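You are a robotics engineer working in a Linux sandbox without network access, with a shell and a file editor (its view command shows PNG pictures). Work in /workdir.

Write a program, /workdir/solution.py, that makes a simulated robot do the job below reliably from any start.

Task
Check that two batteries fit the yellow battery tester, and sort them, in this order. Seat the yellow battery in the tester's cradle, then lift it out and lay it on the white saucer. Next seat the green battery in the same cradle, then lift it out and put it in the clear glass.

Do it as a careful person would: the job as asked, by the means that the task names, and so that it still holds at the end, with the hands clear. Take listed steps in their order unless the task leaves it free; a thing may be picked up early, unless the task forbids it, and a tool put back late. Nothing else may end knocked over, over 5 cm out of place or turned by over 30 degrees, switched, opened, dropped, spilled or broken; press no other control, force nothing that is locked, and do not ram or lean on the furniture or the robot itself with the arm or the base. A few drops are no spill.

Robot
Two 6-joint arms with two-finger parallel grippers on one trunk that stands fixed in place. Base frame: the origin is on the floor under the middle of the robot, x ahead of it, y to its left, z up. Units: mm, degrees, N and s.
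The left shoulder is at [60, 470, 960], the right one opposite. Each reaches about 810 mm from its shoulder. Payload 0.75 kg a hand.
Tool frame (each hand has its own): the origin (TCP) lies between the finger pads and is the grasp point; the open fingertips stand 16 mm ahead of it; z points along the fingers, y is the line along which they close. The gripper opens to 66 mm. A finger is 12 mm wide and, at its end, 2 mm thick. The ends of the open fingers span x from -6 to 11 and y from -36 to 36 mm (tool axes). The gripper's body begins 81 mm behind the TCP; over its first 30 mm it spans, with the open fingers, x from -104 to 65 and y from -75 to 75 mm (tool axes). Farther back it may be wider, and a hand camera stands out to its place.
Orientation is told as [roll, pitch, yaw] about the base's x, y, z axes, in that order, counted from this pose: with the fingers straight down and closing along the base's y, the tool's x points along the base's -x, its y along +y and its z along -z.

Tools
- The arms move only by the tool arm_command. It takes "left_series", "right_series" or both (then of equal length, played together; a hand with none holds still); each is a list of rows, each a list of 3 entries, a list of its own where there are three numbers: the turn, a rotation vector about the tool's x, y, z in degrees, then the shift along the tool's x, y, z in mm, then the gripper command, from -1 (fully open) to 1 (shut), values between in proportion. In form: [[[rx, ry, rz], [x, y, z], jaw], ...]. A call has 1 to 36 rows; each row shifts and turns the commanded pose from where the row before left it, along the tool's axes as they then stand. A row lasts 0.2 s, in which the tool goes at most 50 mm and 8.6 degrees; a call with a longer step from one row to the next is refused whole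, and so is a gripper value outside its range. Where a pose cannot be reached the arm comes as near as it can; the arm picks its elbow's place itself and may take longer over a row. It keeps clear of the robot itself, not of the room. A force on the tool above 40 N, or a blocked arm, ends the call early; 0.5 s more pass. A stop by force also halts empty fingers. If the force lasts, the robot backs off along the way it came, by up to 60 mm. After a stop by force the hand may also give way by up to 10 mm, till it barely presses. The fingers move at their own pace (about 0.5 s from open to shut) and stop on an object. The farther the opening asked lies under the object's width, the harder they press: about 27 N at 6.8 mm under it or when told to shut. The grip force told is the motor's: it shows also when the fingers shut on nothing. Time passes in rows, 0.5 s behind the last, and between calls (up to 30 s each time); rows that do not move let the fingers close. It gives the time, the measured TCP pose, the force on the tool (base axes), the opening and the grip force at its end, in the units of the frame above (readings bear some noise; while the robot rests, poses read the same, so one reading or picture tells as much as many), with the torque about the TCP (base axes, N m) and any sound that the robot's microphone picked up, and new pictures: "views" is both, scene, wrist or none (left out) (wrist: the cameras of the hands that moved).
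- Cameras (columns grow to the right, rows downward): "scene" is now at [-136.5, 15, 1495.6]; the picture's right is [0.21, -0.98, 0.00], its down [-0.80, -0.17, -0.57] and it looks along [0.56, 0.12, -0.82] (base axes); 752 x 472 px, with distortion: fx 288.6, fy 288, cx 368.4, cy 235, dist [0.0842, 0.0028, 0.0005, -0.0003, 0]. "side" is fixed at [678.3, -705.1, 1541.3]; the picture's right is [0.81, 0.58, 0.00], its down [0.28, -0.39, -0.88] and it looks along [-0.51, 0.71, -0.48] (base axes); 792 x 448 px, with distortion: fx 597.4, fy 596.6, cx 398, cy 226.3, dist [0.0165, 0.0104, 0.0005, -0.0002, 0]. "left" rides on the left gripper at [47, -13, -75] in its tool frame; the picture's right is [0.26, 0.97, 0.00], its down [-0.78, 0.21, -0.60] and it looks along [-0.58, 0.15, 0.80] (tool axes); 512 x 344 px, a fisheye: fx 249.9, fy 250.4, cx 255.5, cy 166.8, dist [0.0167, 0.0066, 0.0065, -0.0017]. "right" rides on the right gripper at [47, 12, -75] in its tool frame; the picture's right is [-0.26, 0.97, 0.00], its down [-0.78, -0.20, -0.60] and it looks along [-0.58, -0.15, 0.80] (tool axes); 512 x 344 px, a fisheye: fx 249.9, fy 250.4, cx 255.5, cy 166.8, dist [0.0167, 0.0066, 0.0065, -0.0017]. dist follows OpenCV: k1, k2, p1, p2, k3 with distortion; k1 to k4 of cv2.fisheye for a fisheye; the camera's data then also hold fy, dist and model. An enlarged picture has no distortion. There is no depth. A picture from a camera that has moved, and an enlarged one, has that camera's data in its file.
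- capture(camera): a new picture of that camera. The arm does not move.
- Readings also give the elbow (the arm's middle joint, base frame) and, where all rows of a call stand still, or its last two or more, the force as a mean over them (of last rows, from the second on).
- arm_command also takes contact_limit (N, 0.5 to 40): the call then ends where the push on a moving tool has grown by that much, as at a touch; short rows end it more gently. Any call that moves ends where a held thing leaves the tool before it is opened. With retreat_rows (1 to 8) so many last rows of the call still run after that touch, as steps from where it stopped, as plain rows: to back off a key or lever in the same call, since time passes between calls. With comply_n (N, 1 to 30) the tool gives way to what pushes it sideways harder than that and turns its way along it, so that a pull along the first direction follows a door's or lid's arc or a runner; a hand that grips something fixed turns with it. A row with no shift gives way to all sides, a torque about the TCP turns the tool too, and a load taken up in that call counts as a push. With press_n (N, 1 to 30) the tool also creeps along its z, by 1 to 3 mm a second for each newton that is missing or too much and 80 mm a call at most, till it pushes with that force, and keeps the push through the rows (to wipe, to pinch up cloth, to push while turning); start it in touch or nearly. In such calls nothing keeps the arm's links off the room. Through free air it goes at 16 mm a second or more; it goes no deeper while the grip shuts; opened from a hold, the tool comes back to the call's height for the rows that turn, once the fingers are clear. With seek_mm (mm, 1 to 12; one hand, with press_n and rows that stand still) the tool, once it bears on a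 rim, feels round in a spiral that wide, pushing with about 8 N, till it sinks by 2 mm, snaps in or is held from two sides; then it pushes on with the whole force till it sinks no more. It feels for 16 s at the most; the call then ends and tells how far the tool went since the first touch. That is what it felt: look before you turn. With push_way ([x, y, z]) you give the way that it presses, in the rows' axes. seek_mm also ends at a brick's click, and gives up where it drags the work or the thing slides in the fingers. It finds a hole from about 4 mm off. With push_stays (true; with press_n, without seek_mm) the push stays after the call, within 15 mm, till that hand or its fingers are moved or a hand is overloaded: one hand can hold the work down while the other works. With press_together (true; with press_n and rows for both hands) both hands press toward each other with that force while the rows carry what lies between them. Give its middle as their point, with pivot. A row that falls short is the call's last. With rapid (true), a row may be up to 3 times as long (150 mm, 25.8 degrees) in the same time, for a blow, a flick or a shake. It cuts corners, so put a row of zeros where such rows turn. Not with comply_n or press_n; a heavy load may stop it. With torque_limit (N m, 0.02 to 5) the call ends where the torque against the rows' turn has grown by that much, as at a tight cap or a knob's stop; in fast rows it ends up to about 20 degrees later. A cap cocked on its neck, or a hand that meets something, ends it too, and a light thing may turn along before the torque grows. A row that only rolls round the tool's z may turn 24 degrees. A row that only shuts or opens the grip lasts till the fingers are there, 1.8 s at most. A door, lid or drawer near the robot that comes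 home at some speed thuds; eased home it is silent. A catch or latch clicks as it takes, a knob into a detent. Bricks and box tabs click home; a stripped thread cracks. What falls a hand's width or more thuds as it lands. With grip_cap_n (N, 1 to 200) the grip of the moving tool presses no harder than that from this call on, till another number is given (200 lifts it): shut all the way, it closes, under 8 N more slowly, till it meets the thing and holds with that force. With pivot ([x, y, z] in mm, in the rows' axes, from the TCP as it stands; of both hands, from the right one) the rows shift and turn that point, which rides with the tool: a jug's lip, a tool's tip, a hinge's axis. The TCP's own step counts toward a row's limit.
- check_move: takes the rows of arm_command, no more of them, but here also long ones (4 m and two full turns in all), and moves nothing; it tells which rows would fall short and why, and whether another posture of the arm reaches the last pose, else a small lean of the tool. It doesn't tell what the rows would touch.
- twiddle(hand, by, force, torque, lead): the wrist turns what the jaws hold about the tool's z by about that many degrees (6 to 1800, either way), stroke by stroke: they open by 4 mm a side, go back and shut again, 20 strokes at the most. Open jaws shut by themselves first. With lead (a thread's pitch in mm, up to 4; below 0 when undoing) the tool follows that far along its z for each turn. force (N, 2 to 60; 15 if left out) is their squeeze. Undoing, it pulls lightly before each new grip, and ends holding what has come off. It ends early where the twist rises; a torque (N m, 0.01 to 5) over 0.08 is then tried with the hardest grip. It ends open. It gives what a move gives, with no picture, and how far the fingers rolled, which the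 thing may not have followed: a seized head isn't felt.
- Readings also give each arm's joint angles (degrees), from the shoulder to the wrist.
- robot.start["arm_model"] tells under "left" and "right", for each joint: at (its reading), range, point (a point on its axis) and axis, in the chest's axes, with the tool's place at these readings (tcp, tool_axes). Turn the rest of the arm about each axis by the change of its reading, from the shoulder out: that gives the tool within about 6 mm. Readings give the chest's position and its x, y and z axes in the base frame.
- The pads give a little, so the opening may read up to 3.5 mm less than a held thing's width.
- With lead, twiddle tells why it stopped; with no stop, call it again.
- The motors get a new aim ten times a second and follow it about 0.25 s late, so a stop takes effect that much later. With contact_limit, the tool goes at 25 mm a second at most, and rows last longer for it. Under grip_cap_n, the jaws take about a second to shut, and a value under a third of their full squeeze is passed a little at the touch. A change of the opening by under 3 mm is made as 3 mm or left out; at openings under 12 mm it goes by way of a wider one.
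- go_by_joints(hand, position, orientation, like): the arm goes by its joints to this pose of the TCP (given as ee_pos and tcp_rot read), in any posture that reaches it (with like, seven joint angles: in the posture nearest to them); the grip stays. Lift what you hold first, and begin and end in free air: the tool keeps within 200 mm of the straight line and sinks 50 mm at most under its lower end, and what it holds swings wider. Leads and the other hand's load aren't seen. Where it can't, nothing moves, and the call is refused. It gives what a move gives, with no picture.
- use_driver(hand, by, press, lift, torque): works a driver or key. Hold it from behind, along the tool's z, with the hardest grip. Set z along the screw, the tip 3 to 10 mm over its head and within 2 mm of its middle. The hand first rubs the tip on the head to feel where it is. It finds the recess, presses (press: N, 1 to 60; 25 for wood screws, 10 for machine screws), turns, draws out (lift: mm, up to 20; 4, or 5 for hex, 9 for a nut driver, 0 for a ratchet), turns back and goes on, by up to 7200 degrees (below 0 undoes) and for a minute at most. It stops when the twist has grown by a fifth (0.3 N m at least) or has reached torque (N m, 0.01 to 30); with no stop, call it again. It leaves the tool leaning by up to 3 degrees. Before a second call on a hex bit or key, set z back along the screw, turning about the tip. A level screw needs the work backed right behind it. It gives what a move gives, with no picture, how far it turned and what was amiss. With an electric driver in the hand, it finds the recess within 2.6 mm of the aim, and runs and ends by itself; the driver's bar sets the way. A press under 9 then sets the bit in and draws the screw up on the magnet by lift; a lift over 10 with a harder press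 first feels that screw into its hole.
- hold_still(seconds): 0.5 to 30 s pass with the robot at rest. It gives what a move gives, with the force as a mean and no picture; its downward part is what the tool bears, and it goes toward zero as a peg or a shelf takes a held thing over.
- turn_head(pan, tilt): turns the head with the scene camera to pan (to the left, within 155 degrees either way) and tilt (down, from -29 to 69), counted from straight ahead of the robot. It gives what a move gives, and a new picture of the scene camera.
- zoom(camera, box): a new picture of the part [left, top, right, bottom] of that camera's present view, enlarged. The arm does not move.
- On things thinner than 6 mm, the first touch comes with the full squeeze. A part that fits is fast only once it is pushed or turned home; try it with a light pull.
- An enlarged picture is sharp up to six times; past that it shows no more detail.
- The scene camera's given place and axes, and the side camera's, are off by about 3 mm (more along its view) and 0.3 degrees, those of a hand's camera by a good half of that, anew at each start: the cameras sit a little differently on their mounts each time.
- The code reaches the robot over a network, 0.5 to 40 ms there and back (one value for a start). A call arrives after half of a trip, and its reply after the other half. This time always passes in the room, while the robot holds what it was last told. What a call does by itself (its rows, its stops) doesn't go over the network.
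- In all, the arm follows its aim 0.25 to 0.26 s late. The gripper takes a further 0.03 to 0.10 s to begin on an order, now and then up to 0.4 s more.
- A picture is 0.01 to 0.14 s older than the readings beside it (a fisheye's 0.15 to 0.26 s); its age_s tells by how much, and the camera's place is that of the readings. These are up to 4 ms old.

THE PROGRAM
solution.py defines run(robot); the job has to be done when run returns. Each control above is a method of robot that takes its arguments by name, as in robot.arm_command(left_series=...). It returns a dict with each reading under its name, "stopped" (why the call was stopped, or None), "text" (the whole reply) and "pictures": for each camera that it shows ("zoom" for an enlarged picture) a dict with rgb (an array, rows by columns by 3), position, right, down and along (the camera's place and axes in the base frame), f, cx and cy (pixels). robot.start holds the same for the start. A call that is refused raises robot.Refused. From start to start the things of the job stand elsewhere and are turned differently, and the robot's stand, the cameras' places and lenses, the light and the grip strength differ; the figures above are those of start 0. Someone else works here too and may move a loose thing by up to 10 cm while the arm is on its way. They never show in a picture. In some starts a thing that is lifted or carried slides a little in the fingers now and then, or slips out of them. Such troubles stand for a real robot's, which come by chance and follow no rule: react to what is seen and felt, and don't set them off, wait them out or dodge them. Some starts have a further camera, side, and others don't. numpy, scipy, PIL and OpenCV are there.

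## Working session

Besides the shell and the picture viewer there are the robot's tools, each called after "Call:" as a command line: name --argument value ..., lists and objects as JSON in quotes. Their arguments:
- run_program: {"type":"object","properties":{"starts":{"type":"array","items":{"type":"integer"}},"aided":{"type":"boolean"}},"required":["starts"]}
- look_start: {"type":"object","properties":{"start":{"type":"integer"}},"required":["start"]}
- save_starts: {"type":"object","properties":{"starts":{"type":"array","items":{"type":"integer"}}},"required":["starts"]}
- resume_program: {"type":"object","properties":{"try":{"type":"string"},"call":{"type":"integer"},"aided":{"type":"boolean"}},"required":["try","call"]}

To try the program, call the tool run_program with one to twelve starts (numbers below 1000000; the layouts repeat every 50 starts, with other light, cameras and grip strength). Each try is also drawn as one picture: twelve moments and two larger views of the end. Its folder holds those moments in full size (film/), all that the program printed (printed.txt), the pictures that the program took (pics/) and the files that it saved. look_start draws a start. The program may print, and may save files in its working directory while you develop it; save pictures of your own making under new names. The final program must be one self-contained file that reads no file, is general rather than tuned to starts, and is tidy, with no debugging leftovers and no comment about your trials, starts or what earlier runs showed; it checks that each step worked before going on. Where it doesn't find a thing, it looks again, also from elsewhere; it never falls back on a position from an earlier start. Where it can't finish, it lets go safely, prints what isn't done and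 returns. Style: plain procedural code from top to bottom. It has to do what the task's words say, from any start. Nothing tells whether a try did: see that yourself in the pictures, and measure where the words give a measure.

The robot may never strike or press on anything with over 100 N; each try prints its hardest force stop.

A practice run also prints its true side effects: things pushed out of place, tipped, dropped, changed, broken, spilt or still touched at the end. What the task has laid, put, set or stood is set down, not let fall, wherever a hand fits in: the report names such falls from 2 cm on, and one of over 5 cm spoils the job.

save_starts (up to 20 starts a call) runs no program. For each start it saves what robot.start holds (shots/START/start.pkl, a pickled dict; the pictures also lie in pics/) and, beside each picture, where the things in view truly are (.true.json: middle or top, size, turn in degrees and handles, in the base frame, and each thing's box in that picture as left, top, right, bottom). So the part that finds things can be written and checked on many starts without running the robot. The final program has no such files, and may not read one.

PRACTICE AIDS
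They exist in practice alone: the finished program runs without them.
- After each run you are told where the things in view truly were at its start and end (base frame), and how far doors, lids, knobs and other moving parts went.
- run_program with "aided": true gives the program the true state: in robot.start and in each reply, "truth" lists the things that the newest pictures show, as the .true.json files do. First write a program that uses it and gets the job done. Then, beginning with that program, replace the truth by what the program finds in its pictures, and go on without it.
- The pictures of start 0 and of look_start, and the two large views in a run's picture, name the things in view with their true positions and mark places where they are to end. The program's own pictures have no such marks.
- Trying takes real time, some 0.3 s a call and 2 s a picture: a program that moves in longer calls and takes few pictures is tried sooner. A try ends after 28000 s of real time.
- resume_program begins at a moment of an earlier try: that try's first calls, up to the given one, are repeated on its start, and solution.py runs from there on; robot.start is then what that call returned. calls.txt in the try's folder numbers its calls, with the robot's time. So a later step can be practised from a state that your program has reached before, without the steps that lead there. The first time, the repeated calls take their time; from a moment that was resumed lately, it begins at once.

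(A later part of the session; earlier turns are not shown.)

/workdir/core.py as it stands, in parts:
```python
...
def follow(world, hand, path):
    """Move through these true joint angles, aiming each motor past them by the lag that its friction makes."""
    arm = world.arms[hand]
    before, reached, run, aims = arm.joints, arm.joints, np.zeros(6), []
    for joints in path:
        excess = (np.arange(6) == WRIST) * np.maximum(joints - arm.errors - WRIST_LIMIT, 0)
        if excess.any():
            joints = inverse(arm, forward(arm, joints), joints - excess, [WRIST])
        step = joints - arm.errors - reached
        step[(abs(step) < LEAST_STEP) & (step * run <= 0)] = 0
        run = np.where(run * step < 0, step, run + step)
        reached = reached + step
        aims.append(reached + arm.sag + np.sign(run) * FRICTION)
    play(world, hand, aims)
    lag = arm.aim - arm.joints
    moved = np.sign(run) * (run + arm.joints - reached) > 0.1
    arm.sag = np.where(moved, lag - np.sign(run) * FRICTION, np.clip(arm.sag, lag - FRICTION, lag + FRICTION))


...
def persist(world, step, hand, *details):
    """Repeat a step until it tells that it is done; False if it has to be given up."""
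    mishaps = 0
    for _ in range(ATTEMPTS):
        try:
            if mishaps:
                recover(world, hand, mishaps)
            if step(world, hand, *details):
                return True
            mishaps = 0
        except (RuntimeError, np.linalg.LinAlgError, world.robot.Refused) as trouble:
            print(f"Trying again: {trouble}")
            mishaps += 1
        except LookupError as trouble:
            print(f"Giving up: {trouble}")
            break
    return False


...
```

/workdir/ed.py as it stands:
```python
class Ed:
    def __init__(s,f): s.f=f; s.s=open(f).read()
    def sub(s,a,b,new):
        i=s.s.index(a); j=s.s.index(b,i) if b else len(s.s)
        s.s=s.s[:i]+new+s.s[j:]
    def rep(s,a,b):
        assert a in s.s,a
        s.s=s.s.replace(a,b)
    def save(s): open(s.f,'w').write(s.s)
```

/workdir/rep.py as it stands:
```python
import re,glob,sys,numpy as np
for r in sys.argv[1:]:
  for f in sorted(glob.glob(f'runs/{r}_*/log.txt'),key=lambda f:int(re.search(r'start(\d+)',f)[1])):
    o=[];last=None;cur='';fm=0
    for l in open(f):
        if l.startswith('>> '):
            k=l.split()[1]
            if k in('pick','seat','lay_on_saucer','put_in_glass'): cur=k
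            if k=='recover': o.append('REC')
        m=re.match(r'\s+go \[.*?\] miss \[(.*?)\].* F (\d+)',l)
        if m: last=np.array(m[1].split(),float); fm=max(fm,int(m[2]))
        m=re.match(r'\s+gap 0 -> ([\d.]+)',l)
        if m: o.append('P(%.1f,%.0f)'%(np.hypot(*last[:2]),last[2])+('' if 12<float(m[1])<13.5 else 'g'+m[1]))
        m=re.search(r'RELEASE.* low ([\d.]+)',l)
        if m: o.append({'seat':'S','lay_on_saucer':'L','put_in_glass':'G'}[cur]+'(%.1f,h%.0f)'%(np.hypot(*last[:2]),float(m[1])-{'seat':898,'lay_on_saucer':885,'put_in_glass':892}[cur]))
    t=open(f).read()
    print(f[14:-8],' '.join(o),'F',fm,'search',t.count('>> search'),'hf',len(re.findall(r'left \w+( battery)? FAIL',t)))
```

```bash
cd /workdir && for r in 020_start3233 020_start3631 020_start3918; do echo == $r; grep -v '^    J' runs/$r/log.txt | grep -n -B7 -A12 '!! call' | sed 's/\[.stopped in.*measured one.\]//' | cut -c1-220; done
```

```text
== 020_start3233
65-  gap 0 -> 12.5 F 30.9
66-  go [348.6  96.4 937. ] miss [-0.6 -0.7  0.5] tilt [ 1.6  2.5 -0.1] F 19 c52
67-  M29 scene saucer ok share 0.99 chi 0 d [ 2.3 -1.  -3.1 -0.2 -0.1 -0.1] at [ 337.7 -176.2  880. ] err 
68-  M30 scene glass ok share 0.83 chi 0 d [ 1.3  0.7 -2.   0.  -0.4 -0. ] at [303.8 216.  880. ] err 
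69->> lay_on_saucer ['left', 'yellow battery'] call 54
70-  choose left [ 25. -59. -77.] [66.5 47.3 53.9  0.4 38.8 86.2] reach 564
71->> travel ['left'] call 54
72:  !! call 55 70.8 stopped in row 9 (left hand): the held thing left the tool; the commanded pose is now the measured one  [362.7, 8.1, 939.7] 0.0 [3.1, -5.5, 3.0]
73-Trying again: the yellow battery slipped out of the fingers
74->> recover ['left', 1] call 55
75->> sort_battery ['left', 'yellow battery', 'saucer'] call 55
76-  M31 scene saucer ok share 0.99 chi 0 d [ 2.2 -0.9 -3.  -0.2 -0.1 -0.1] at [ 337.7 -176.3  880. ] err 
77-  M32 scene tester ok share 0.84 chi 0 d [-2.2 -0.9  0.8  0.   0.1  0.8] at [345.3  96.9 898.1] err 
78->> search ['scene', 'yellow battery'] call 57
79->> search ['left', 'yellow battery'] call 58
80-  M33 left yellow battery ok share 1.00 chi 11 d [23.2 -0.8 -1.5  0.1 -0.4 -3.4] at [400.1   1.9 886.9] err [-0.5 -0.4 -0.1  3.5  1.2  0.5]
81-  M34 scene glass ok share 0.85 chi 0 d [ 1.6  0.7 -2.2  0.  -0.4 -0. ] at [303.2 214.6 880. ] err 
82->> pick ['left', 'yellow battery', 0] call 61
83-  choose left [ 10.  -7. -99.] [ 54.6  45.2  50.9  -2.5  77.3 111.3] reach 570
84-  gap 27.0 -> 27.1 F 0.1
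--
150-  M64 left green battery ok share 0.78 chi 4 d [-0.7 -0.  -3.4 -0.1 -0.4 -0.5] at [279.5   5.2 886.9] err [-0.7 -0.9  0.5  3.4  1.4  0.6]
151-  go [279.5   5.  898. ] miss [-0.9 -1.4 -0.2] tilt [-0.2 -1.  -0.2] F 13 c111
152-  M65 left fingers ok share 1.00 chi 0 d [0. 0. 0. 0. 0. 0.] at  err [-0.7 -0.9  0.5  3.4  1.4  0.6]
153-  M66 left green battery ok share 0.77 chi 2 d [-0.8 -0.2 -1.3 -0.   0.  -0.1] at [279.5   5.1 886.8] err [-0.8 -1.   0.5  3.4  1.5  0.5]
154-  go [279.5   5.  898.8] miss [ 0.7  1.2 -1. ] tilt [-0.4 -1.3  0.2] F 13 c113
155-  go [279.5   5.  885.9] miss [-0.6  1.2 -0.5] tilt [-0.2 -0.5  0. ] F 14 c114
156-  gap 0 -> 12.5 F 31.0
157:  !! call 116 140.2 stopped in row 6 (left hand): the held thing left the tool; the commanded pose is now the measured one  [286.3, -3.4, 917.2] 0.0 [0.6, -1.2, -0.2]
158-Trying again: the green battery slipped out of the fingers
159->> recover ['left', 2] call 116
160->> sort_battery ['left', 'green battery', 'glass'] call 116
161-  M67 scene tester ok share 0.60 chi 1 d [ 0.7 -3.8  0.4  0.   0.1 -0.3] at [342.8  96.2 898.2] err 
162->> search ['scene', 'green battery'] call 117
163-  M68 scene green battery ok share 0.63 chi 1 d [-0.3  2.9  4.2 -0.  -0.1 -2.2] at [254.8   6.6 886.9] err 
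164-  M69 scene glass ok share 0.87 chi 1 d [ 3.   1.9 -3.8  0.2 -0.4  0. ] at [301.9 215.6 880. ] err 
165->> pick ['left', 'green battery', 0] call 120
166-  choose left [   0.    0. -100.] [ 67.4  33.8  71.4  -0.   74.9 -24.9] reach 524
167-  gap 27.0 -> 27.1 F 0.1
168->> travel ['left'] call 121
169-  go [278.9   3.8 920.8] miss [-0.   0.7  1.3] tilt [0.  0.2 0. ] F 8 c122
== 020_start3631
120-  M51 left fingers ok share 1.00 chi 0 d [-0.   0.  -0.   0.1 -0.1  0. ] at  err [-1.2 -0.3 -0.3  1.1  3.7  1.5]
121-  M52 left green battery ok share 0.87 chi 2 d [-1.7  1.3  1.1  0.1  0.7  0.4] at [276.6 311.1 886.9] err [-1.3 -0.3 -0.1  1.1  3.9  1.5]
122-  go [276.4 311.2 898.4] miss [ 1.6 -0.1  6.6] tilt [ 0.5 -1.4  0.2] F 8 c92
123-  M53 left fingers ok share 1.00 chi 0 d [-0.  0.  0.  0. -0.  0.] at  err [-1.3 -0.3 -0.1  1.1  3.9  1.5]
124-  M54 left green battery ok share 0.93 chi 4 d [ 0.8  0.1  0.2  0.   1.3 -0.1] at [276.2 311.1 886.9] err [-1.3 -0.2 -0.2  1.2  4.   1.5]
125-  go [276.1 311.2 886.5] miss [ 0.6 -1.1 -0.2] tilt [ 0.2 -0.4  0.2] F 8 c94
126-  gap 0 -> 12.8 F 23.8
127:  !! call 96 105.9 stopped in row 8 (left hand): the held thing left the tool; the commanded pose is now the measured one  [286.5, 300.8, 935.7] 0.0 [0.4, 0.7, -2.3]
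128-Trying again: the green battery slipped out of the fingers
129->> recover ['left', 1] call 96
130->> sort_battery ['left', 'green battery', 'glass'] call 96
131-  M55 scene tester ok share 0.89 chi 0 d [ 0.6  0.1 -0.7 -0.1  0.   0. ] at [349.8 103.  898.1] err 
132->> search ['scene', 'green battery'] call 97
133-  M56 scene green battery ok share 0.92 chi 0 d [ 0.8  1.6  1.1 -0.   0.1  1.8] at [280.3 312.6 886.9] err 
134-  M57 scene glass ok share 0.72 chi 2 d [ 2.4  1.6 -2.2  0.4 -1.   0.1] at [402.5 262.1 880. ] err 
135->> pick ['left', 'green battery', 0] call 100
136-  choose left [   8.   -4. -100.] [ 36.   -9.9 133.9  -0.9  51.1   8.2] reach 291
137-  gap 27.0 -> 27.0 F 0.0
138->> travel ['left'] call 101
139-  M58 left fingers ok share 1.00 chi 0 d [ 0.   0.  -0.1  0.  -0.1  0. ] at  err [-1.3 -0.2 -0.2  1.2  4.   1.5]
== 020_start3918
124-  M50 left fingers ok share 0.86 chi 0 d [-0.1  0.  -0.   0.  -0.   0. ] at  err [ 0.5  0.2 -0.2  0.5 -1.6 -0.1]
125-  M51 left tester ok share 0.90 chi 3 d [-0.5  0.3 -0.4  0.1  0.3 -0.6] at [403.1 146.2 898.2] err [ 0.5  0.1 -0.2  0.6 -1.8 -0. ]
126-  go [403.2 165.1 920.4] miss [ 0.6 -0.5  1. ] tilt [-0.3 -0.3 -0. ] F 6 c93
127-  M52 left fingers ok share 0.78 chi 0 d [-0. -0.  0.  0.  0.  0.] at  err [ 0.5  0.1 -0.2  0.6 -1.8 -0. ]
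128-  M53 left tester ok share 0.77 chi 1 d [ 0.   0.   0.3  0.1  0.1 -0.1] at [403.2 146.2 898.2] err [ 0.5  0.1 -0.2  0.6 -1.8 -0. ]
129-  go [403.2 165.1 905.4] miss [-1.9  0.6 -3.3] tilt [-0.1 -0.1  0.2] F 11 c95
130-  gap 0 -> 12.5 F 28.4
131:  !! call 97 119.3 stopped in row 7 (left hand): the held thing left the tool; the commanded pose is now the measured one  [400.1, 172.1, 946.6] 0.0 [4.1, -0.8, 1.5]
132-Trying again: the green battery slipped out of the fingers
133->> recover ['left', 1] call 97
134->> sort_battery ['left', 'green battery', 'glass'] call 97
135-  M54 scene glass ok share 0.70 chi 0 d [ 1.8  0.7 -1.4 -0.3  0.  -0. ] at [448.7 312.6 880. ] err 
136-  M55 scene tester ok share 0.70 chi 3 d [ 5.1 -0.9 -1.   0.3 -0.1 -0.2] at [407.3 145.2 898.2] err 
137->> search ['scene', 'green battery'] call 101
138-  M56 scene green battery ok share 0.65 chi 0 d [ 0.5 -2.3 -2.2 -0.  -0.1 -1.7] at [408.4 146.  904.9] err 
139->> pick ['left', 'green battery', 35] call 103
140-  choose left [ -0. -34. -94.] [ 34.4  17.5  96.   19.8  56.6 -65.6] reach 448
141-  gap 23.0 -> 23.0 F 0.1
142-  M57 left fingers ok share 0.88 chi 0 d [ 0. -0. -0.  0. -0.  0.] at  err [ 0.5  0.1 -0.2  0.6 -1.8 -0. ]
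143-  M58 left tester ok share 0.82 chi 1 d [-0.2  0.1  0.1  0.1  0.3 -0.4] at [407.4 145.2 898.2] err [ 0.5  0.1 -0.1  0.6 -2.   0.1]
```

```bash
cd /workdir && grep '!! call 61' runs/020_start3027/log.txt | cut -c330-; python rep.py 020 | cut -c1-200 | head -60
```

```text
 stop); the commanded pose is now the measured one'] [371.7, -187.7, 943.9] 20.7 [1.1, -1.9, 1.2]
3027 P(1.1,1) S(2.6,h6) P(1.6,-3) L(1.6,h6) REC P(0.5,-1) S(0.9,h4) P(1.1,-3) G(0.7,h17) F 34 search 12 hf 1
3121 P(1.5,3) S(1.2,h10) P(0.1,-3) L(1.9,h2) P(1.2,-1) S(1.6,h5) P(0.5,-3) G(2.0,h25) F 33 search 12 hf 2
3233 P(1.4,-0) S(1.1,h5) P(1.7,-3) REC P(0.9,-0) L(0.6,h8) REC P(1.3,-0) REC P(0.2,-1) S(1.6,h5) P(1.2,-3) G(1.4,h24) F 26 search 15 hf 3
3316 P(1.0,2) S(1.8,h8) P(0.6,-3) L(1.7,h4) P(1.6,-0) S(0.3,h3) P(1.5,-3) G(1.7,h15) F 39 search 9 hf 1
3404 P(1.3,-0) S(0.3,h5) P(0.9,-3) L(2.1,h2) P(1.3,1) S(1.1,h6) P(0.8,-3) G(1.6,h14) F 17 search 7 hf 0
3509 P(1.5,1) S(2.6,h5) P(1.4,-3) L(1.7,h6) P(0.6,-0) S(2.3,h4) P(1.7,-3) G(0.6,h18) F 28 search 16 hf 7
3631 REC P(0.5,2) S(0.6,h7) P(1.0,-4) L(0.5,h6) P(1.3,-0) REC P(1.0,-0) S(0.5,h7) P(1.1,-3) G(1.5,h22) F 25 search 14 hf 3
3737 P(0.1,-1) S(1.1,h3) P(0.4,-2) L(0.8,h2) P(1.0,-2) S(0.8,h2) P(1.6,-3) G(0.3,h22) F 34 search 13 hf 0
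3814 P(1.7,1) S(0.7,h8) P(0.3,-4) L(1.1,h4) P(1.3,-0) S(1.1,h6) P(0.6,-4) G(0.8,h13) F 20 search 10 hf 1
3918 P(0.4,-1) S(1.3,h5) P(1.3,-3) L(0.6,h6) P(1.1,-0) S(0.3,h4) P(2.0,-3) REC P(2.7,-3) G(0.7,h24) F 19 search 9 hf 0
4023 P(2.6,0) S(1.7,h7) P(0.1,-3) L(1.6,h1) P(0.5,-1) S(1.4,h6) P(0.7,-3) G(0.9,h14) F 19 search 11 hf 1
4134 P(1.2,-1) S(2.9,h6) P(0.6,-3) L(0.4,h3) P(1.5,-2) S(1.3,h3) P(2.2,-3) G(1.0,h21) F 26 search 11 hf 1
```

View /workdir/runs/020_start3027/film.png

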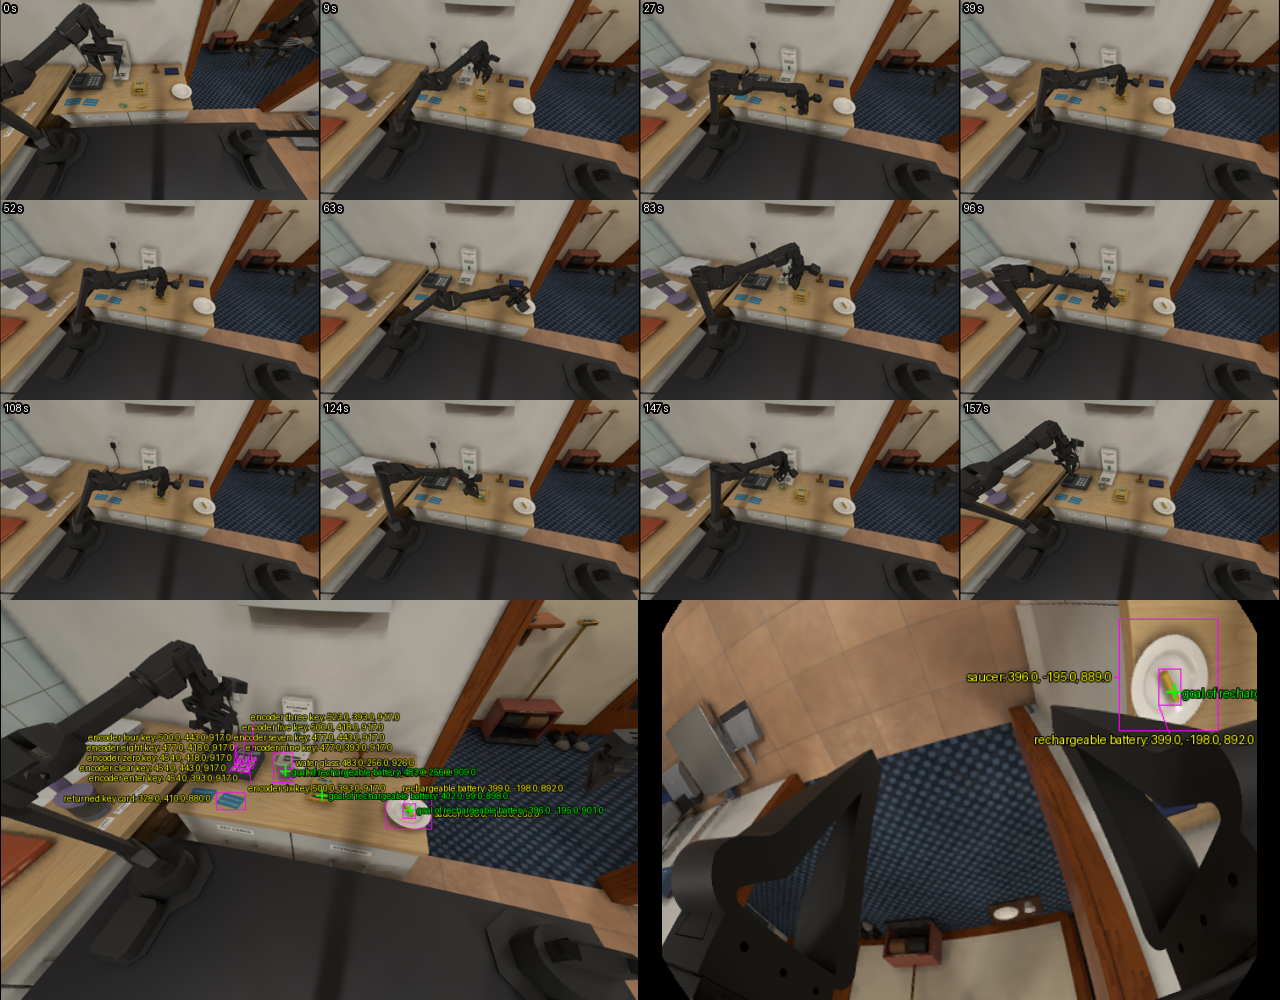

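```bash
cd /workdir && python - <<'E'
import numpy as np
print(issubclass(np.linalg.LinAlgError, ValueError))
from ed import Ed
e=Ed('core.py')
e.rep("    before, reached, run, aims = arm.joints, arm.joints, np.zeros(6), []\n","    reached, stroke, aims = arm.joints, np.zeros(6), []\n")
e.rep("(step * run <= 0)","(step * stroke <= 0)")
e.rep("        run = np.where(run * step < 0, step, run + step)","        stroke = np.where(stroke * step < 0, step, stroke + step)")
e.rep("np.sign(run) * (run + arm.joints","np.sign(stroke) * (stroke + arm.joints")
e.rep("np.sign(run)","np.sign(stroke)")
e.rep("except (RuntimeError, np.linalg.LinAlgError, world.robot.Refused)","except (RuntimeError, ValueError, world.robot.Refused)")
e.save()
E
grep -n '\brun\b' core.py; grep -n '#' core.py | grep -v -- '-----' ; grep -n 'open(\|pickle\|truth' core.py; sed -n '/^def follow/,/^def miss_of/p' core.py; cp core.py solution.py && python -c "import solution" && wc -l solution.py
```

```text
True
1188:def run(robot):
25:# Where the left hand goes to look round: x, y, height over the counter and heading.
31:# The tester's parts about the middle of the cradle's floor: middle, half size, rounding, edge directions, yellow or not.
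44:# Sections of a finger in the tool frame: z, x from and to, y from and to (counted from half the opening).
47:# Boxes round the rail, the two camera housings and the wrist, in the tool frame.
267:    # The seventh unknown is how far blur puts all edges out of place.
855:        # A leaning hand that is to lower the battery end first takes it near the other end.
959:    # Just short of the tester, the battery stands out against the counter.
975:        # The fingertips are caught between the rails and would lift the tester.
def follow(world, hand, path):
    """Move through these true joint angles, aiming each motor past them by the lag that its friction makes."""
    arm = world.arms[hand]
    reached, stroke, aims = arm.joints, np.zeros(6), []
    for joints in path:
        excess = (np.arange(6) == WRIST) * np.maximum(joints - arm.errors - WRIST_LIMIT, 0)
        if excess.any():
            joints = inverse(arm, forward(arm, joints), joints - excess, [WRIST])
        step = joints - arm.errors - reached
        step[(abs(step) < LEAST_STEP) & (step * stroke <= 0)] = 0
        stroke = np.where(stroke * step < 0, step, stroke + step)
        reached = reached + step
        aims.append(reached + arm.sag + np.sign(stroke) * FRICTION)
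    play(world, hand, aims)
    lag = arm.aim - arm.joints
    moved = np.sign(stroke) * (stroke + arm.joints - reached) > 0.1
    arm.sag = np.where(moved, lag - np.sign(stroke) * FRICTION, np.clip(arm.sag, lag - FRICTION, lag + FRICTION))


def miss_of(world, hand, target):
1203 solution.py
```

Call:
run_program --starts '[38,39,40,41,42,43,44,45,46,47,48,49]'

```text
start 38: the program ran to its end; ended at 152 s after 120 calls; force stops 0; side effects: none; picture: runs/021_start38/film.png
truly, at the start (base frame, mm): rechargeable battery middle [273.0, 178.0, 887.0], turned -63.0 degrees; battery tester cradle top [352.0, 150.0, 898.0], turned 0.0 degrees; saucer middle [349.0, -114.0, 889.0], turned 124.0 degrees; rechargeable battery middle [262.0, 274.0, 887.0], turned 3.0 degrees; water glass middle [421.0, 325.0, 926.0], turned -25.0 degrees; encoder enter key middle [404.0, 443.0, 917.0], slid to -0.0 (shut 0.0, open 2.0); encoder zero key middle [404.0, 468.0, 917.0], slid to -0.0 (shut 0.0, open 2.0); encoder nine key middle [427.0, 443.0, 917.0], slid to -0.0 (shut 0.0, open 2.0); returned key card middle [278.0, 460.0, 880.0], turned -98.0 degrees; encoder eight key middle [427.0, 468.0, 917.0], slid to -0.0 (shut 0.0, open 2.0); encoder clear key middle [404.0, 493.0, 917.0], slid to -0.0 (shut 0.0, open 2.0); encoder six key middle [450.0, 443.0, 917.0], slid to -0.0 (shut 0.0, open 2.0); encoder seven key middle [427.0, 493.0, 917.0], slid to -0.0 (shut 0.0, open 2.0); encoder five key middle [450.0, 468.0, 917.0], slid to -0.0 (shut 0.0, open 2.0); battery test button middle [392.0, 150.0, 900.0], slid to -0.0 (shut 0.0, open 2.0); encoder three key middle [473.0, 443.0, 917.0], slid to -0.0 (shut 0.0, open 2.0)
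truly, at the end (base frame, mm): rechargeable battery middle [351.0, -117.0, 892.0], turned -151.0 degrees; battery tester cradle top [354.0, 149.0, 898.0], turned 0.0 degrees; saucer middle [349.0, -114.0, 889.0], turned 124.0 degrees; rechargeable battery middle [421.0, 325.0, 899.0], turned 54.0 degrees; water glass middle [421.0, 325.0, 926.0], turned -25.0 degrees; encoder enter key middle [404.0, 443.0, 917.0], slid to -0.0 (shut 0.0, open 2.0); encoder nine key middle [427.0, 443.0, 917.0], slid to -0.0 (shut 0.0, open 2.0); encoder zero key middle [404.0, 468.0, 917.0], slid to -0.0 (shut 0.0, open 2.0); encoder eight key middle [427.0, 468.0, 917.0], slid to -0.0 (shut 0.0, open 2.0); encoder six key middle [450.0, 443.0, 917.0], slid to -0.0 (shut 0.0, open 2.0); encoder clear key middle [404.0, 493.0, 917.0], slid to -0.0 (shut 0.0, open 2.0); returned key card middle [278.0, 460.0, 880.0], turned -98.0 degrees; encoder five key middle [450.0, 468.0, 917.0], slid to -0.0 (shut 0.0, open 2.0); encoder seven key middle [427.0, 493.0, 917.0], slid to -0.0 (shut 0.0, open 2.0); encoder three key middle [473.0, 443.0, 917.0], slid to -0.0 (shut 0.0, open 2.0); encoder four key middle [450.0, 493.0, 917.0], slid to -0.0 (shut 0.0, open 2.0)
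truly, parts that move: encoder enter key slides from 0 (shut) to 2 (open) mm: -0 at the start, -0 to -0 on the way, -0 at the end; encoder zero key slides from 0 (shut) to 2 (open) mm: -0 at the start, -0 to -0 on the way, -0 at the end; encoder nine key slides from 0 (shut) to 2 (open) mm: -0 at the start, -0 to -0 on the way, -0 at the end; encoder eight key slides from 0 (shut) to 2 (open) mm: -0 at the start, -0 to -0 on the way, -0 at the end; encoder clear key slides from 0 (shut) to 2 (open) mm: -0 at the start, -0 to -0 on the way, -0 at the end; encoder six key slides from 0 (shut) to 2 (open) mm: -0 at the start, -0 to -0 on the way, -0 at the end; encoder seven key slides from 0 (shut) to 2 (open) mm: -0 at the start, -0 to -0 on the way, -0 at the end; encoder five key slides from 0 (shut) to 2 (open) mm: -0 at the start, -0 to -0 on the way, -0 at the end
Done: both batteries fit the tester; the yellow one is on the saucer and the green one in the glass.

start 39: the program ran to its end; ended at 40 s after 18 calls; force stops 0; side effects: none; picture: runs/021_start39/film.png
truly, at the start (base frame, mm): rechargeable battery middle [370.0, -39.0, 887.0], turned 21.0 degrees; battery tester cradle top [567.0, 69.0, 898.0], turned -45.0 degrees; saucer middle [461.0, -141.0, 889.0], turned -146.0 degrees; rechargeable battery middle [657.0, 260.0, 887.0], turned 41.0 degrees; water glass middle [658.0, 140.0, 926.0], turned -157.0 degrees; ink pad middle [543.0, -260.0, 885.0], turned -135.0 degrees; battery test button middle [595.0, 41.0, 900.0], slid to -0.0 (shut 0.0, open 2.0); battery tester middle [594.0, 42.0, 893.0], turned -135.0 degrees
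truly, at the end (base frame, mm): rechargeable battery middle [370.0, -39.0, 887.0], turned 21.0 degrees; battery tester cradle top [567.0, 69.0, 898.0], turned -45.0 degrees; saucer middle [461.0, -141.0, 889.0], turned -146.0 degrees; rechargeable battery middle [657.0, 260.0, 887.0], turned 41.0 degrees; water glass middle [658.0, 140.0, 926.0], turned -157.0 degrees; ink pad middle [543.0, -260.0, 885.0], turned -135.0 degrees; battery test button middle [595.0, 41.0, 900.0], slid to -0.0 (shut 0.0, open 2.0); battery tester middle [594.0, 42.0, 893.0], turned -135.0 degrees
truly, parts that move: battery test button slides from 0 (shut) to 2 (open) mm: -0 at the start, -0 to -0 on the way, -0 at the end; stationery drawer slides from 0 (shut) to 296 (open) mm: 0 at the start, 0 to 0 on the way, 0 at the end
Giving up: the tester is not to be seen
Not done: seating the yellow battery in the tester.
Not done: taking the yellow battery to the saucer.
Not done: seating the green battery in the tester.
Not done: taking the green battery to the glass.

start 40: the program ran to its end; ended at 153 s after 118 calls; force stops 0; side effects: none; picture: runs/021_start40/film.png
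truly, at the start (base frame, mm): rechargeable battery middle [399.0, 128.0, 887.0], turned 168.0 degrees; battery tester cradle top [352.0, 200.0, 898.0], turned 0.0 degrees; saucer middle [293.0, -43.0, 889.0], turned 146.0 degrees; rechargeable battery middle [270.0, 425.0, 887.0], turned 37.0 degrees; water glass middle [426.0, 355.0, 926.0], turned 3.0 degrees; encoder enter key middle [404.0, 493.0, 917.0], slid to -0.0 (shut 0.0, open 2.0); encoder nine key middle [427.0, 493.0, 917.0], slid to -0.0 (shut 0.0, open 2.0); encoder zero key middle [404.0, 518.0, 917.0], slid to -0.0 (shut 0.0, open 2.0); encoder six key middle [450.0, 493.0, 917.0], slid to -0.0 (shut 0.0, open 2.0); encoder eight key middle [427.0, 518.0, 917.0], slid to -0.0 (shut 0.0, open 2.0); encoder clear key middle [404.0, 543.0, 917.0], slid to -0.0 (shut 0.0, open 2.0); encoder five key middle [450.0, 518.0, 917.0], slid to -0.0 (shut 0.0, open 2.0); encoder three key middle [473.0, 493.0, 917.0], slid to -0.0 (shut 0.0, open 2.0); encoder seven key middle [427.0, 543.0, 917.0], slid to -0.0 (shut 0.0, open 2.0); returned key card middle [278.0, 510.0, 880.0], turned -98.0 degrees; encoder two key middle [473.0, 518.0, 917.0], slid to -0.0 (shut 0.0, open 2.0)
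truly, at the end (base frame, mm): rechargeable battery middle [291.0, -41.0, 892.0], turned 40.0 degrees; battery tester cradle top [358.0, 200.0, 898.0], turned 0.0 degrees; saucer middle [293.0, -43.0, 889.0], turned 146.0 degrees; rechargeable battery middle [428.0, 356.0, 900.0], turned 137.0 degrees; water glass middle [426.0, 355.0, 926.0], turned 3.0 degrees; encoder enter key middle [404.0, 493.0, 917.0], slid to -0.0 (shut 0.0, open 2.0); encoder nine key middle [427.0, 493.0, 917.0], slid to -0.0 (shut 0.0, open 2.0); encoder zero key middle [404.0, 518.0, 917.0], slid to -0.0 (shut 0.0, open 2.0); encoder six key middle [450.0, 493.0, 917.0], slid to -0.0 (shut 0.0, open 2.0); battery test button middle [398.0, 200.0, 900.0], slid to -0.0 (shut 0.0, open 2.0); encoder eight key middle [427.0, 518.0, 917.0], slid to -0.0 (shut 0.0, open 2.0); returned key card middle [278.0, 510.0, 880.0], turned -98.0 degrees; encoder clear key middle [404.0, 543.0, 917.0], slid to -0.0 (shut 0.0, open 2.0); battery tester middle [396.0, 200.0, 893.0], turned -90.0 degrees; encoder three key middle [473.0, 493.0, 917.0], slid to -0.0 (shut 0.0, open 2.0); encoder five key middle [450.0, 518.0, 917.0], slid to -0.0 (shut 0.0, open 2.0)
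truly, parts that move: encoder enter key slides from 0 (shut) to 2 (open) mm: -0 at the start, -0 to -0 on the way, -0 at the end; encoder nine key slides from 0 (shut) to 2 (open) mm: -0 at the start, -0 to -0 on the way, -0 at the end; encoder zero key slides from 0 (shut) to 2 (open) mm: -0 at the start, -0 to -0 on the way, -0 at the end; encoder six key slides from 0 (shut) to 2 (open) mm: -0 at the start, -0 to -0 on the way, -0 at the end; encoder eight key slides from 0 (shut) to 2 (open) mm: -0 at the start, -0 to -0 on the way, -0 at the end; encoder clear key slides from 0 (shut) to 2 (open) mm: -0 at the start, -0 to -0 on the way, -0 at the end; encoder five key slides from 0 (shut) to 2 (open) mm: -0 at the start, -0 to -0 on the way, -0 at the end; encoder three key slides from 0 (shut) to 2 (open) mm: -0 at the start, -0 to -0 on the way, -0 at the end
Done: both batteries fit the tester; the yellow one is on the saucer and the green one in the glass.

start 41: the program ran to its end; ended at 155 s after 119 calls; force stops 0; side effects: none; picture: runs/021_start41/film.png
truly, at the start (base frame, mm): rechargeable battery middle [228.0, 145.0, 887.0], turned -3.0 degrees; battery tester cradle top [352.0, 150.0, 898.0], turned 0.0 degrees; saucer middle [318.0, -44.0, 889.0], turned -79.0 degrees; rechargeable battery middle [236.0, 309.0, 887.0], turned -132.0 degrees; water glass middle [315.0, 267.0, 926.0], turned 74.0 degrees; returned key card middle [278.0, 460.0, 880.0], turned -98.0 degrees; encoder enter key middle [404.0, 443.0, 917.0], slid to -0.0 (shut 0.0, open 2.0); encoder zero key middle [404.0, 468.0, 917.0], slid to -0.0 (shut 0.0, open 2.0); encoder nine key middle [427.0, 443.0, 917.0], slid to -0.0 (shut 0.0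, open 2.0); encoder clear key middle [404.0, 493.0, 917.0], slid to -0.0 (shut 0.0, open 2.0); encoder eight key middle [427.0, 468.0, 917.0], slid to -0.0 (shut 0.0, open 2.0); encoder six key middle [450.0, 443.0, 917.0], slid to -0.0 (shut 0.0, open 2.0); encoder seven key middle [427.0, 493.0, 917.0], slid to -0.0 (shut 0.0, open 2.0); encoder five key middle [450.0, 468.0, 917.0], slid to -0.0 (shut 0.0, open 2.0); encoder four key middle [450.0, 493.0, 917.0], slid to -0.0 (shut 0.0, open 2.0); encoder three key middle [473.0, 443.0, 917.0], slid to -0.0 (shut 0.0, open 2.0)
truly, at the end (base frame, mm): rechargeable battery middle [317.0, -46.0, 892.0], turned 30.0 degrees; battery tester cradle top [352.0, 150.0, 898.0], turned 0.0 degrees; saucer middle [318.0, -44.0, 889.0], turned -79.0 degrees; rechargeable battery middle [316.0, 267.0, 898.0], turned -66.0 degrees; water glass middle [315.0, 267.0, 926.0], turned 73.0 degrees; encoder enter key middle [404.0, 443.0, 917.0], slid to -0.0 (shut 0.0, open 2.0); encoder nine key middle [427.0, 443.0, 917.0], slid to -0.0 (shut 0.0, open 2.0); encoder zero key middle [404.0, 468.0, 917.0], slid to -0.0 (shut 0.0, open 2.0); encoder eight key middle [427.0, 468.0, 917.0], slid to -0.0 (shut 0.0, open 2.0); encoder six key middle [450.0, 443.0, 917.0], slid to -0.0 (shut 0.0, open 2.0); encoder clear key middle [404.0, 493.0, 917.0], slid to -0.0 (shut 0.0, open 2.0); returned key card middle [278.0, 460.0, 880.0], turned -98.0 degrees; encoder five key middle [450.0, 468.0, 917.0], slid to -0.0 (shut 0.0, open 2.0); encoder seven key middle [427.0, 493.0, 917.0], slid to -0.0 (shut 0.0, open 2.0); encoder three key middle [473.0, 443.0, 917.0], slid to -0.0 (shut 0.0, open 2.0); encoder four key middle [450.0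, 493.0, 917.0], slid to -0.0 (shut 0.0, open 2.0)
truly, parts that move: encoder enter key slides from 0 (shut) to 2 (open) mm: -0 at the start, -0 to -0 on the way, -0 at the end; encoder zero key slides from 0 (shut) to 2 (open) mm: -0 at the start, -0 to -0 on the way, -0 at the end; encoder nine key slides from 0 (shut) to 2 (open) mm: -0 at the start, -0 to -0 on the way, -0 at the end; encoder clear key slides from 0 (shut) to 2 (open) mm: -0 at the start, -0 to -0 on the way, -0 at the end; encoder eight key slides from 0 (shut) to 2 (open) mm: -0 at the start, -0 to -0 on the way, -0 at the end; encoder six key slides from 0 (shut) to 2 (open) mm: -0 at the start, -0 to -0 on the way, -0 at the end; encoder seven key slides from 0 (shut) to 2 (open) mm: -0 at the start, -0 to -0 on the way, -0 at the end; encoder five key slides from 0 (shut) to 2 (open) mm: -0 at the start, -0 to -0 on the way, -0 at the end
Done: both batteries fit the tester; the yellow one is on the saucer and the green one in the glass.

start 42: the program ran to its end; ended at 153 s after 122 calls; force stops 0; side effects: none; picture: runs/021_start42/film.png
truly, at the start (base frame, mm): rechargeable battery middle [227.0, 105.0, 887.0], turned -19.0 degrees; battery tester cradle top [352.0, 150.0, 898.0], turned 0.0 degrees; saucer middle [372.0, -108.0, 889.0], turned -139.0 degrees; rechargeable battery middle [244.0, 345.0, 887.0], turned 171.0 degrees; water glass middle [408.0, 339.0, 926.0], turned 52.0 degrees; encoder enter key middle [404.0, 443.0, 917.0], slid to -0.0 (shut 0.0, open 2.0); encoder nine key middle [427.0, 443.0, 917.0], slid to -0.0 (shut 0.0, open 2.0); encoder zero key middle [404.0, 468.0, 917.0], slid to -0.0 (shut 0.0, open 2.0); returned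 key card middle [278.0, 460.0, 880.0], turned -98.0 degrees; encoder eight key middle [427.0, 468.0, 917.0], slid to -0.0 (shut 0.0, open 2.0); encoder six key middle [450.0, 443.0, 917.0], slid to -0.0 (shut 0.0, open 2.0); battery test button middle [392.0, 150.0, 900.0], slid to -0.0 (shut 0.0, open 2.0); encoder clear key middle [404.0, 493.0, 917.0], slid to -0.0 (shut 0.0, open 2.0); battery tester middle [390.0, 150.0, 893.0], turned -90.0 degrees; encoder five key middle [450.0, 468.0, 917.0], slid to -0.0 (shut 0.0, open 2.0); encoder seven key middle [427.0, 493.0, 917.0], slid to -0.0 (shut 0.0, open 2.0)
truly, at the end (base frame, mm): rechargeable battery middle [364.0, -94.0, 892.0], turned 30.0 degrees; battery tester cradle top [356.0, 148.0, 898.0], turned 0.0 degrees; saucer middle [371.0, -106.0, 889.0], turned -139.0 degrees; rechargeable battery middle [409.0, 339.0, 897.0], turned 56.0 degrees; water glass middle [409.0, 339.0, 926.0], turned 53.0 degrees; encoder enter key middle [404.0, 443.0, 917.0], slid to -0.0 (shut 0.0, open 2.0); encoder nine key middle [427.0, 443.0, 917.0], slid to -0.0 (shut 0.0, open 2.0); encoder zero key middle [404.0, 468.0, 917.0], slid to -0.0 (shut 0.0, open 2.0); encoder eight key middle [427.0, 468.0, 917.0], slid to -0.0 (shut 0.0, open 2.0); encoder six key middle [450.0, 443.0, 917.0], slid to -0.0 (shut 0.0, open 2.0); encoder clear key middle [404.0, 493.0, 917.0], slid to -0.0 (shut 0.0, open 2.0); returned key card middle [278.0, 460.0, 880.0], turned -98.0 degrees; encoder five key middle [450.0, 468.0, 917.0], slid to -0.0 (shut 0.0, open 2.0); encoder seven key middle [427.0, 493.0, 917.0], slid to -0.0 (shut 0.0, open 2.0); encoder three key middle [473.0, 443.0, 917.0], slid to -0.0 (shut 0.0, open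 2.0); encoder four key middle [450.0, 493.0, 917.0], slid to -0.0 (shut 0.0, open 2.0)
truly, parts that move: encoder enter key slides from 0 (shut) to 2 (open) mm: -0 at the start, -0 to -0 on the way, -0 at the end; encoder nine key slides from 0 (shut) to 2 (open) mm: -0 at the start, -0 to -0 on the way, -0 at the end; encoder zero key slides from 0 (shut) to 2 (open) mm: -0 at the start, -0 to -0 on the way, -0 at the end; encoder eight key slides from 0 (shut) to 2 (open) mm: -0 at the start, -0 to -0 on the way, -0 at the end; encoder six key slides from 0 (shut) to 2 (open) mm: -0 at the start, -0 to -0 on the way, -0 at the end; battery test button slides from 0 (shut) to 2 (open) mm: -0 at the start, -0 to -0 on the way, -0 at the end; encoder clear key slides from 0 (shut) to 2 (open) mm: -0 at the start, -0 to -0 on the way, -0 at the end; encoder five key slides from 0 (shut) to 2 (open) mm: -0 at the start, -0 to -0 on the way, -0 at the end
Done: both batteries fit the tester; the yellow one is on the saucer and the green one in the glass.

start 43: the program ran to its end; ended at 187 s after 149 calls; force stops 0; side effects: none; picture: runs/021_start43/film.png
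truly, at the start (base frame, mm): rechargeable battery middle [440.0, 37.0, 887.0], turned 65.0 degrees; battery tester cradle top [502.0, 100.0, 898.0], turned 0.0 degrees; saucer middle [473.0, -179.0, 889.0], turned -176.0 degrees; rechargeable battery middle [396.0, 256.0, 887.0], turned 108.0 degrees; water glass middle [574.0, 306.0, 926.0], turned -114.0 degrees; returned key card middle [428.0, 410.0, 880.0], turned -98.0 degrees; battery test button middle [542.0, 100.0, 900.0], slid to -0.0 (shut 0.0, open 2.0); battery tester middle [540.0, 100.0, 893.0], turned -90.0 degrees; encoder enter key middle [554.0, 393.0, 917.0], slid to -0.0 (shut 0.0, open 2.0); encoder zero key middle [554.0, 418.0, 917.0], slid to -0.0 (shut 0.0, open 2.0); encoder nine key middle [577.0, 393.0, 917.0], slid to -0.0 (shut 0.0, open 2.0); encoder clear key middle [554.0, 443.0, 917.0], slid to -0.0 (shut 0.0, open 2.0); encoder eight key middle [577.0, 418.0, 917.0], slid to -0.0 (shut 0.0, open 2.0); encoder six key middle [600.0, 393.0, 917.0], slid to -0.0 (shut 0.0, open 2.0); blank key card middle [438.0, 520.0, 880.0], turned -85.0 degrees; encoder seven key middle [577.0, 443.0, 917.0], slid to -0.0 (shut 0.0, open 2.0)
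truly, at the end (base frame, mm): rechargeable battery middle [468.0, -175.0, 892.0], turned 100.0 degrees; battery tester cradle top [503.0, 99.0, 898.0], turned 1.0 degrees; saucer middle [473.0, -179.0, 889.0], turned -176.0 degrees; rechargeable battery middle [574.0, 305.0, 897.0], turned 18.0 degrees; water glass middle [574.0, 306.0, 926.0], turned -114.0 degrees; returned key card middle [428.0, 410.0, 880.0], turned -98.0 degrees; encoder enter key middle [554.0, 393.0, 917.0], slid to -0.0 (shut 0.0, open 2.0); blank key card middle [438.0, 520.0, 880.0], turned -85.0 degrees; encoder zero key middle [554.0, 418.0, 917.0], slid to -0.0 (shut 0.0, open 2.0); encoder clear key middle [554.0, 443.0, 917.0], slid to -0.0 (shut 0.0, open 2.0); encoder nine key middle [577.0, 393.0, 917.0], slid to -0.0 (shut 0.0, open 2.0); encoder eight key middle [577.0, 418.0, 917.0], slid to -0.0 (shut 0.0, open 2.0); encoder seven key middle [577.0, 443.0, 917.0], slid to -0.0 (shut 0.0, open 2.0); encoder six key middle [600.0, 393.0, 917.0], slid to -0.0 (shut 0.0, open 2.0); encoder five key middle [600.0, 418.0, 917.0], slid to -0.0 (shut 0.0, open 2.0); encoder four key middle [600.0, 443.0, 917.0], slid to -0.0 (shut 0.0, open 2.0)
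truly, parts that move: battery test button slides from 0 (shut) to 2 (open) mm: -0 at the start, -0 to -0 on the way, -0 at the end; encoder enter key slides from 0 (shut) to 2 (open) mm: -0 at the start, -0 to -0 on the way, -0 at the end; encoder zero key slides from 0 (shut) to 2 (open) mm: -0 at the start, -0 to -0 on the way, -0 at the end; encoder nine key slides from 0 (shut) to 2 (open) mm: -0 at the start, -0 to -0 on the way, -0 at the end; encoder clear key slides from 0 (shut) to 2 (open) mm: -0 at the start, -0 to -0 on the way, -0 at the end; encoder eight key slides from 0 (shut) to 2 (open) mm: -0 at the start, -0 to -0 on the way, -0 at the end; encoder six key slides from 0 (shut) to 2 (open) mm: -0 at the start, -0 to -0 on the way, -0 at the end; encoder seven key slides from 0 (shut) to 2 (open) mm: -0 at the start, -0 to -0 on the way, -0 at the end
Trying again: the yellow battery was not where it had been seen
Done: both batteries fit the tester; the yellow one is on the saucer and the green one in the glass.

start 44: the program ran to its end; ended at 159 s after 122 calls; force stops 0; side effects: none; picture: runs/021_start44/film.png
truly, at the start (base frame, mm): rechargeable battery middle [234.0, 65.0, 887.0], turned 146.0 degrees; battery tester cradle top [352.0, 150.0, 898.0], turned 0.0 degrees; saucer middle [422.0, -109.0, 889.0], turned -94.0 degrees; rechargeable battery middle [396.0, 305.0, 887.0], turned -164.0 degrees; water glass middle [286.0, 329.0, 926.0], turned 93.0 degrees; encoder enter key middle [404.0, 443.0, 917.0], slid to -0.0 (shut 0.0, open 2.0); encoder zero key middle [404.0, 468.0, 917.0], slid to -0.0 (shut 0.0, open 2.0); encoder nine key middle [427.0, 443.0, 917.0], slid to -0.0 (shut 0.0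, open 2.0); encoder eight key middle [427.0, 468.0, 917.0], slid to -0.0 (shut 0.0, open 2.0); encoder clear key middle [404.0, 493.0, 917.0], slid to -0.0 (shut 0.0, open 2.0); encoder six key middle [450.0, 443.0, 917.0], slid to -0.0 (shut 0.0, open 2.0); encoder seven key middle [427.0, 493.0, 917.0], slid to -0.0 (shut 0.0, open 2.0); encoder five key middle [450.0, 468.0, 917.0], slid to -0.0 (shut 0.0, open 2.0); encoder three key middle [473.0, 443.0, 917.0], slid to -0.0 (shut 0.0, open 2.0); encoder four key middle [450.0, 493.0, 917.0], slid to -0.0 (shut 0.0, open 2.0); encoder two key middle [473.0, 468.0, 917.0], slid to -0.0 (shut 0.0, open 2.0)
truly, at the end (base frame, mm): rechargeable battery middle [415.0, -104.0, 892.0], turned 31.0 degrees; battery tester cradle top [357.0, 149.0, 898.0], turned 0.0 degrees; saucer middle [422.0, -109.0, 889.0], turned -94.0 degrees; rechargeable battery middle [287.0, 329.0, 898.0], turned -123.0 degrees; water glass middle [286.0, 329.0, 926.0], turned 93.0 degrees; encoder enter key middle [404.0, 443.0, 917.0], slid to -0.0 (shut 0.0, open 2.0); encoder nine key middle [427.0, 443.0, 917.0], slid to -0.0 (shut 0.0, open 2.0); encoder zero key middle [404.0, 468.0, 917.0], slid to -0.0 (shut 0.0, open 2.0); encoder eight key middle [427.0, 468.0, 917.0], slid to -0.0 (shut 0.0, open 2.0); encoder six key middle [450.0, 443.0, 917.0], slid to -0.0 (shut 0.0, open 2.0); encoder clear key middle [404.0, 493.0, 917.0], slid to -0.0 (shut 0.0, open 2.0); returned key card middle [278.0, 460.0, 880.0], turned -98.0 degrees; encoder five key middle [450.0, 468.0, 917.0], slid to -0.0 (shut 0.0, open 2.0); encoder seven key middle [427.0, 493.0, 917.0], slid to -0.0 (shut 0.0, open 2.0); encoder three key middle [473.0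, 443.0, 917.0], slid to -0.0 (shut 0.0, open 2.0); encoder four key middle [450.0, 493.0, 917.0], slid to -0.0 (shut 0.0, open 2.0)
truly, parts that move: encoder enter key slides from 0 (shut) to 2 (open) mm: -0 at the start, -0 to -0 on the way, -0 at the end; encoder zero key slides from 0 (shut) to 2 (open) mm: -0 at the start, -0 to -0 on the way, -0 at the end; encoder nine key slides from 0 (shut) to 2 (open) mm: -0 at the start, -0 to -0 on the way, -0 at the end; encoder eight key slides from 0 (shut) to 2 (open) mm: -0 at the start, -0 to -0 on the way, -0 at the end; encoder clear key slides from 0 (shut) to 2 (open) mm: -0 at the start, -0 to -0 on the way, -0 at the end; encoder six key slides from 0 (shut) to 2 (open) mm: -0 at the start, -0 to -0 on the way, -0 at the end; encoder seven key slides from 0 (shut) to 2 (open) mm: -0 at the start, -0 to -0 on the way, -0 at the end; encoder five key slides from 0 (shut) to 2 (open) mm: -0 at the start, -0 to -0 on the way, -0 at the end
Done: both batteries fit the tester; the yellow one is on the saucer and the green one in the glass.

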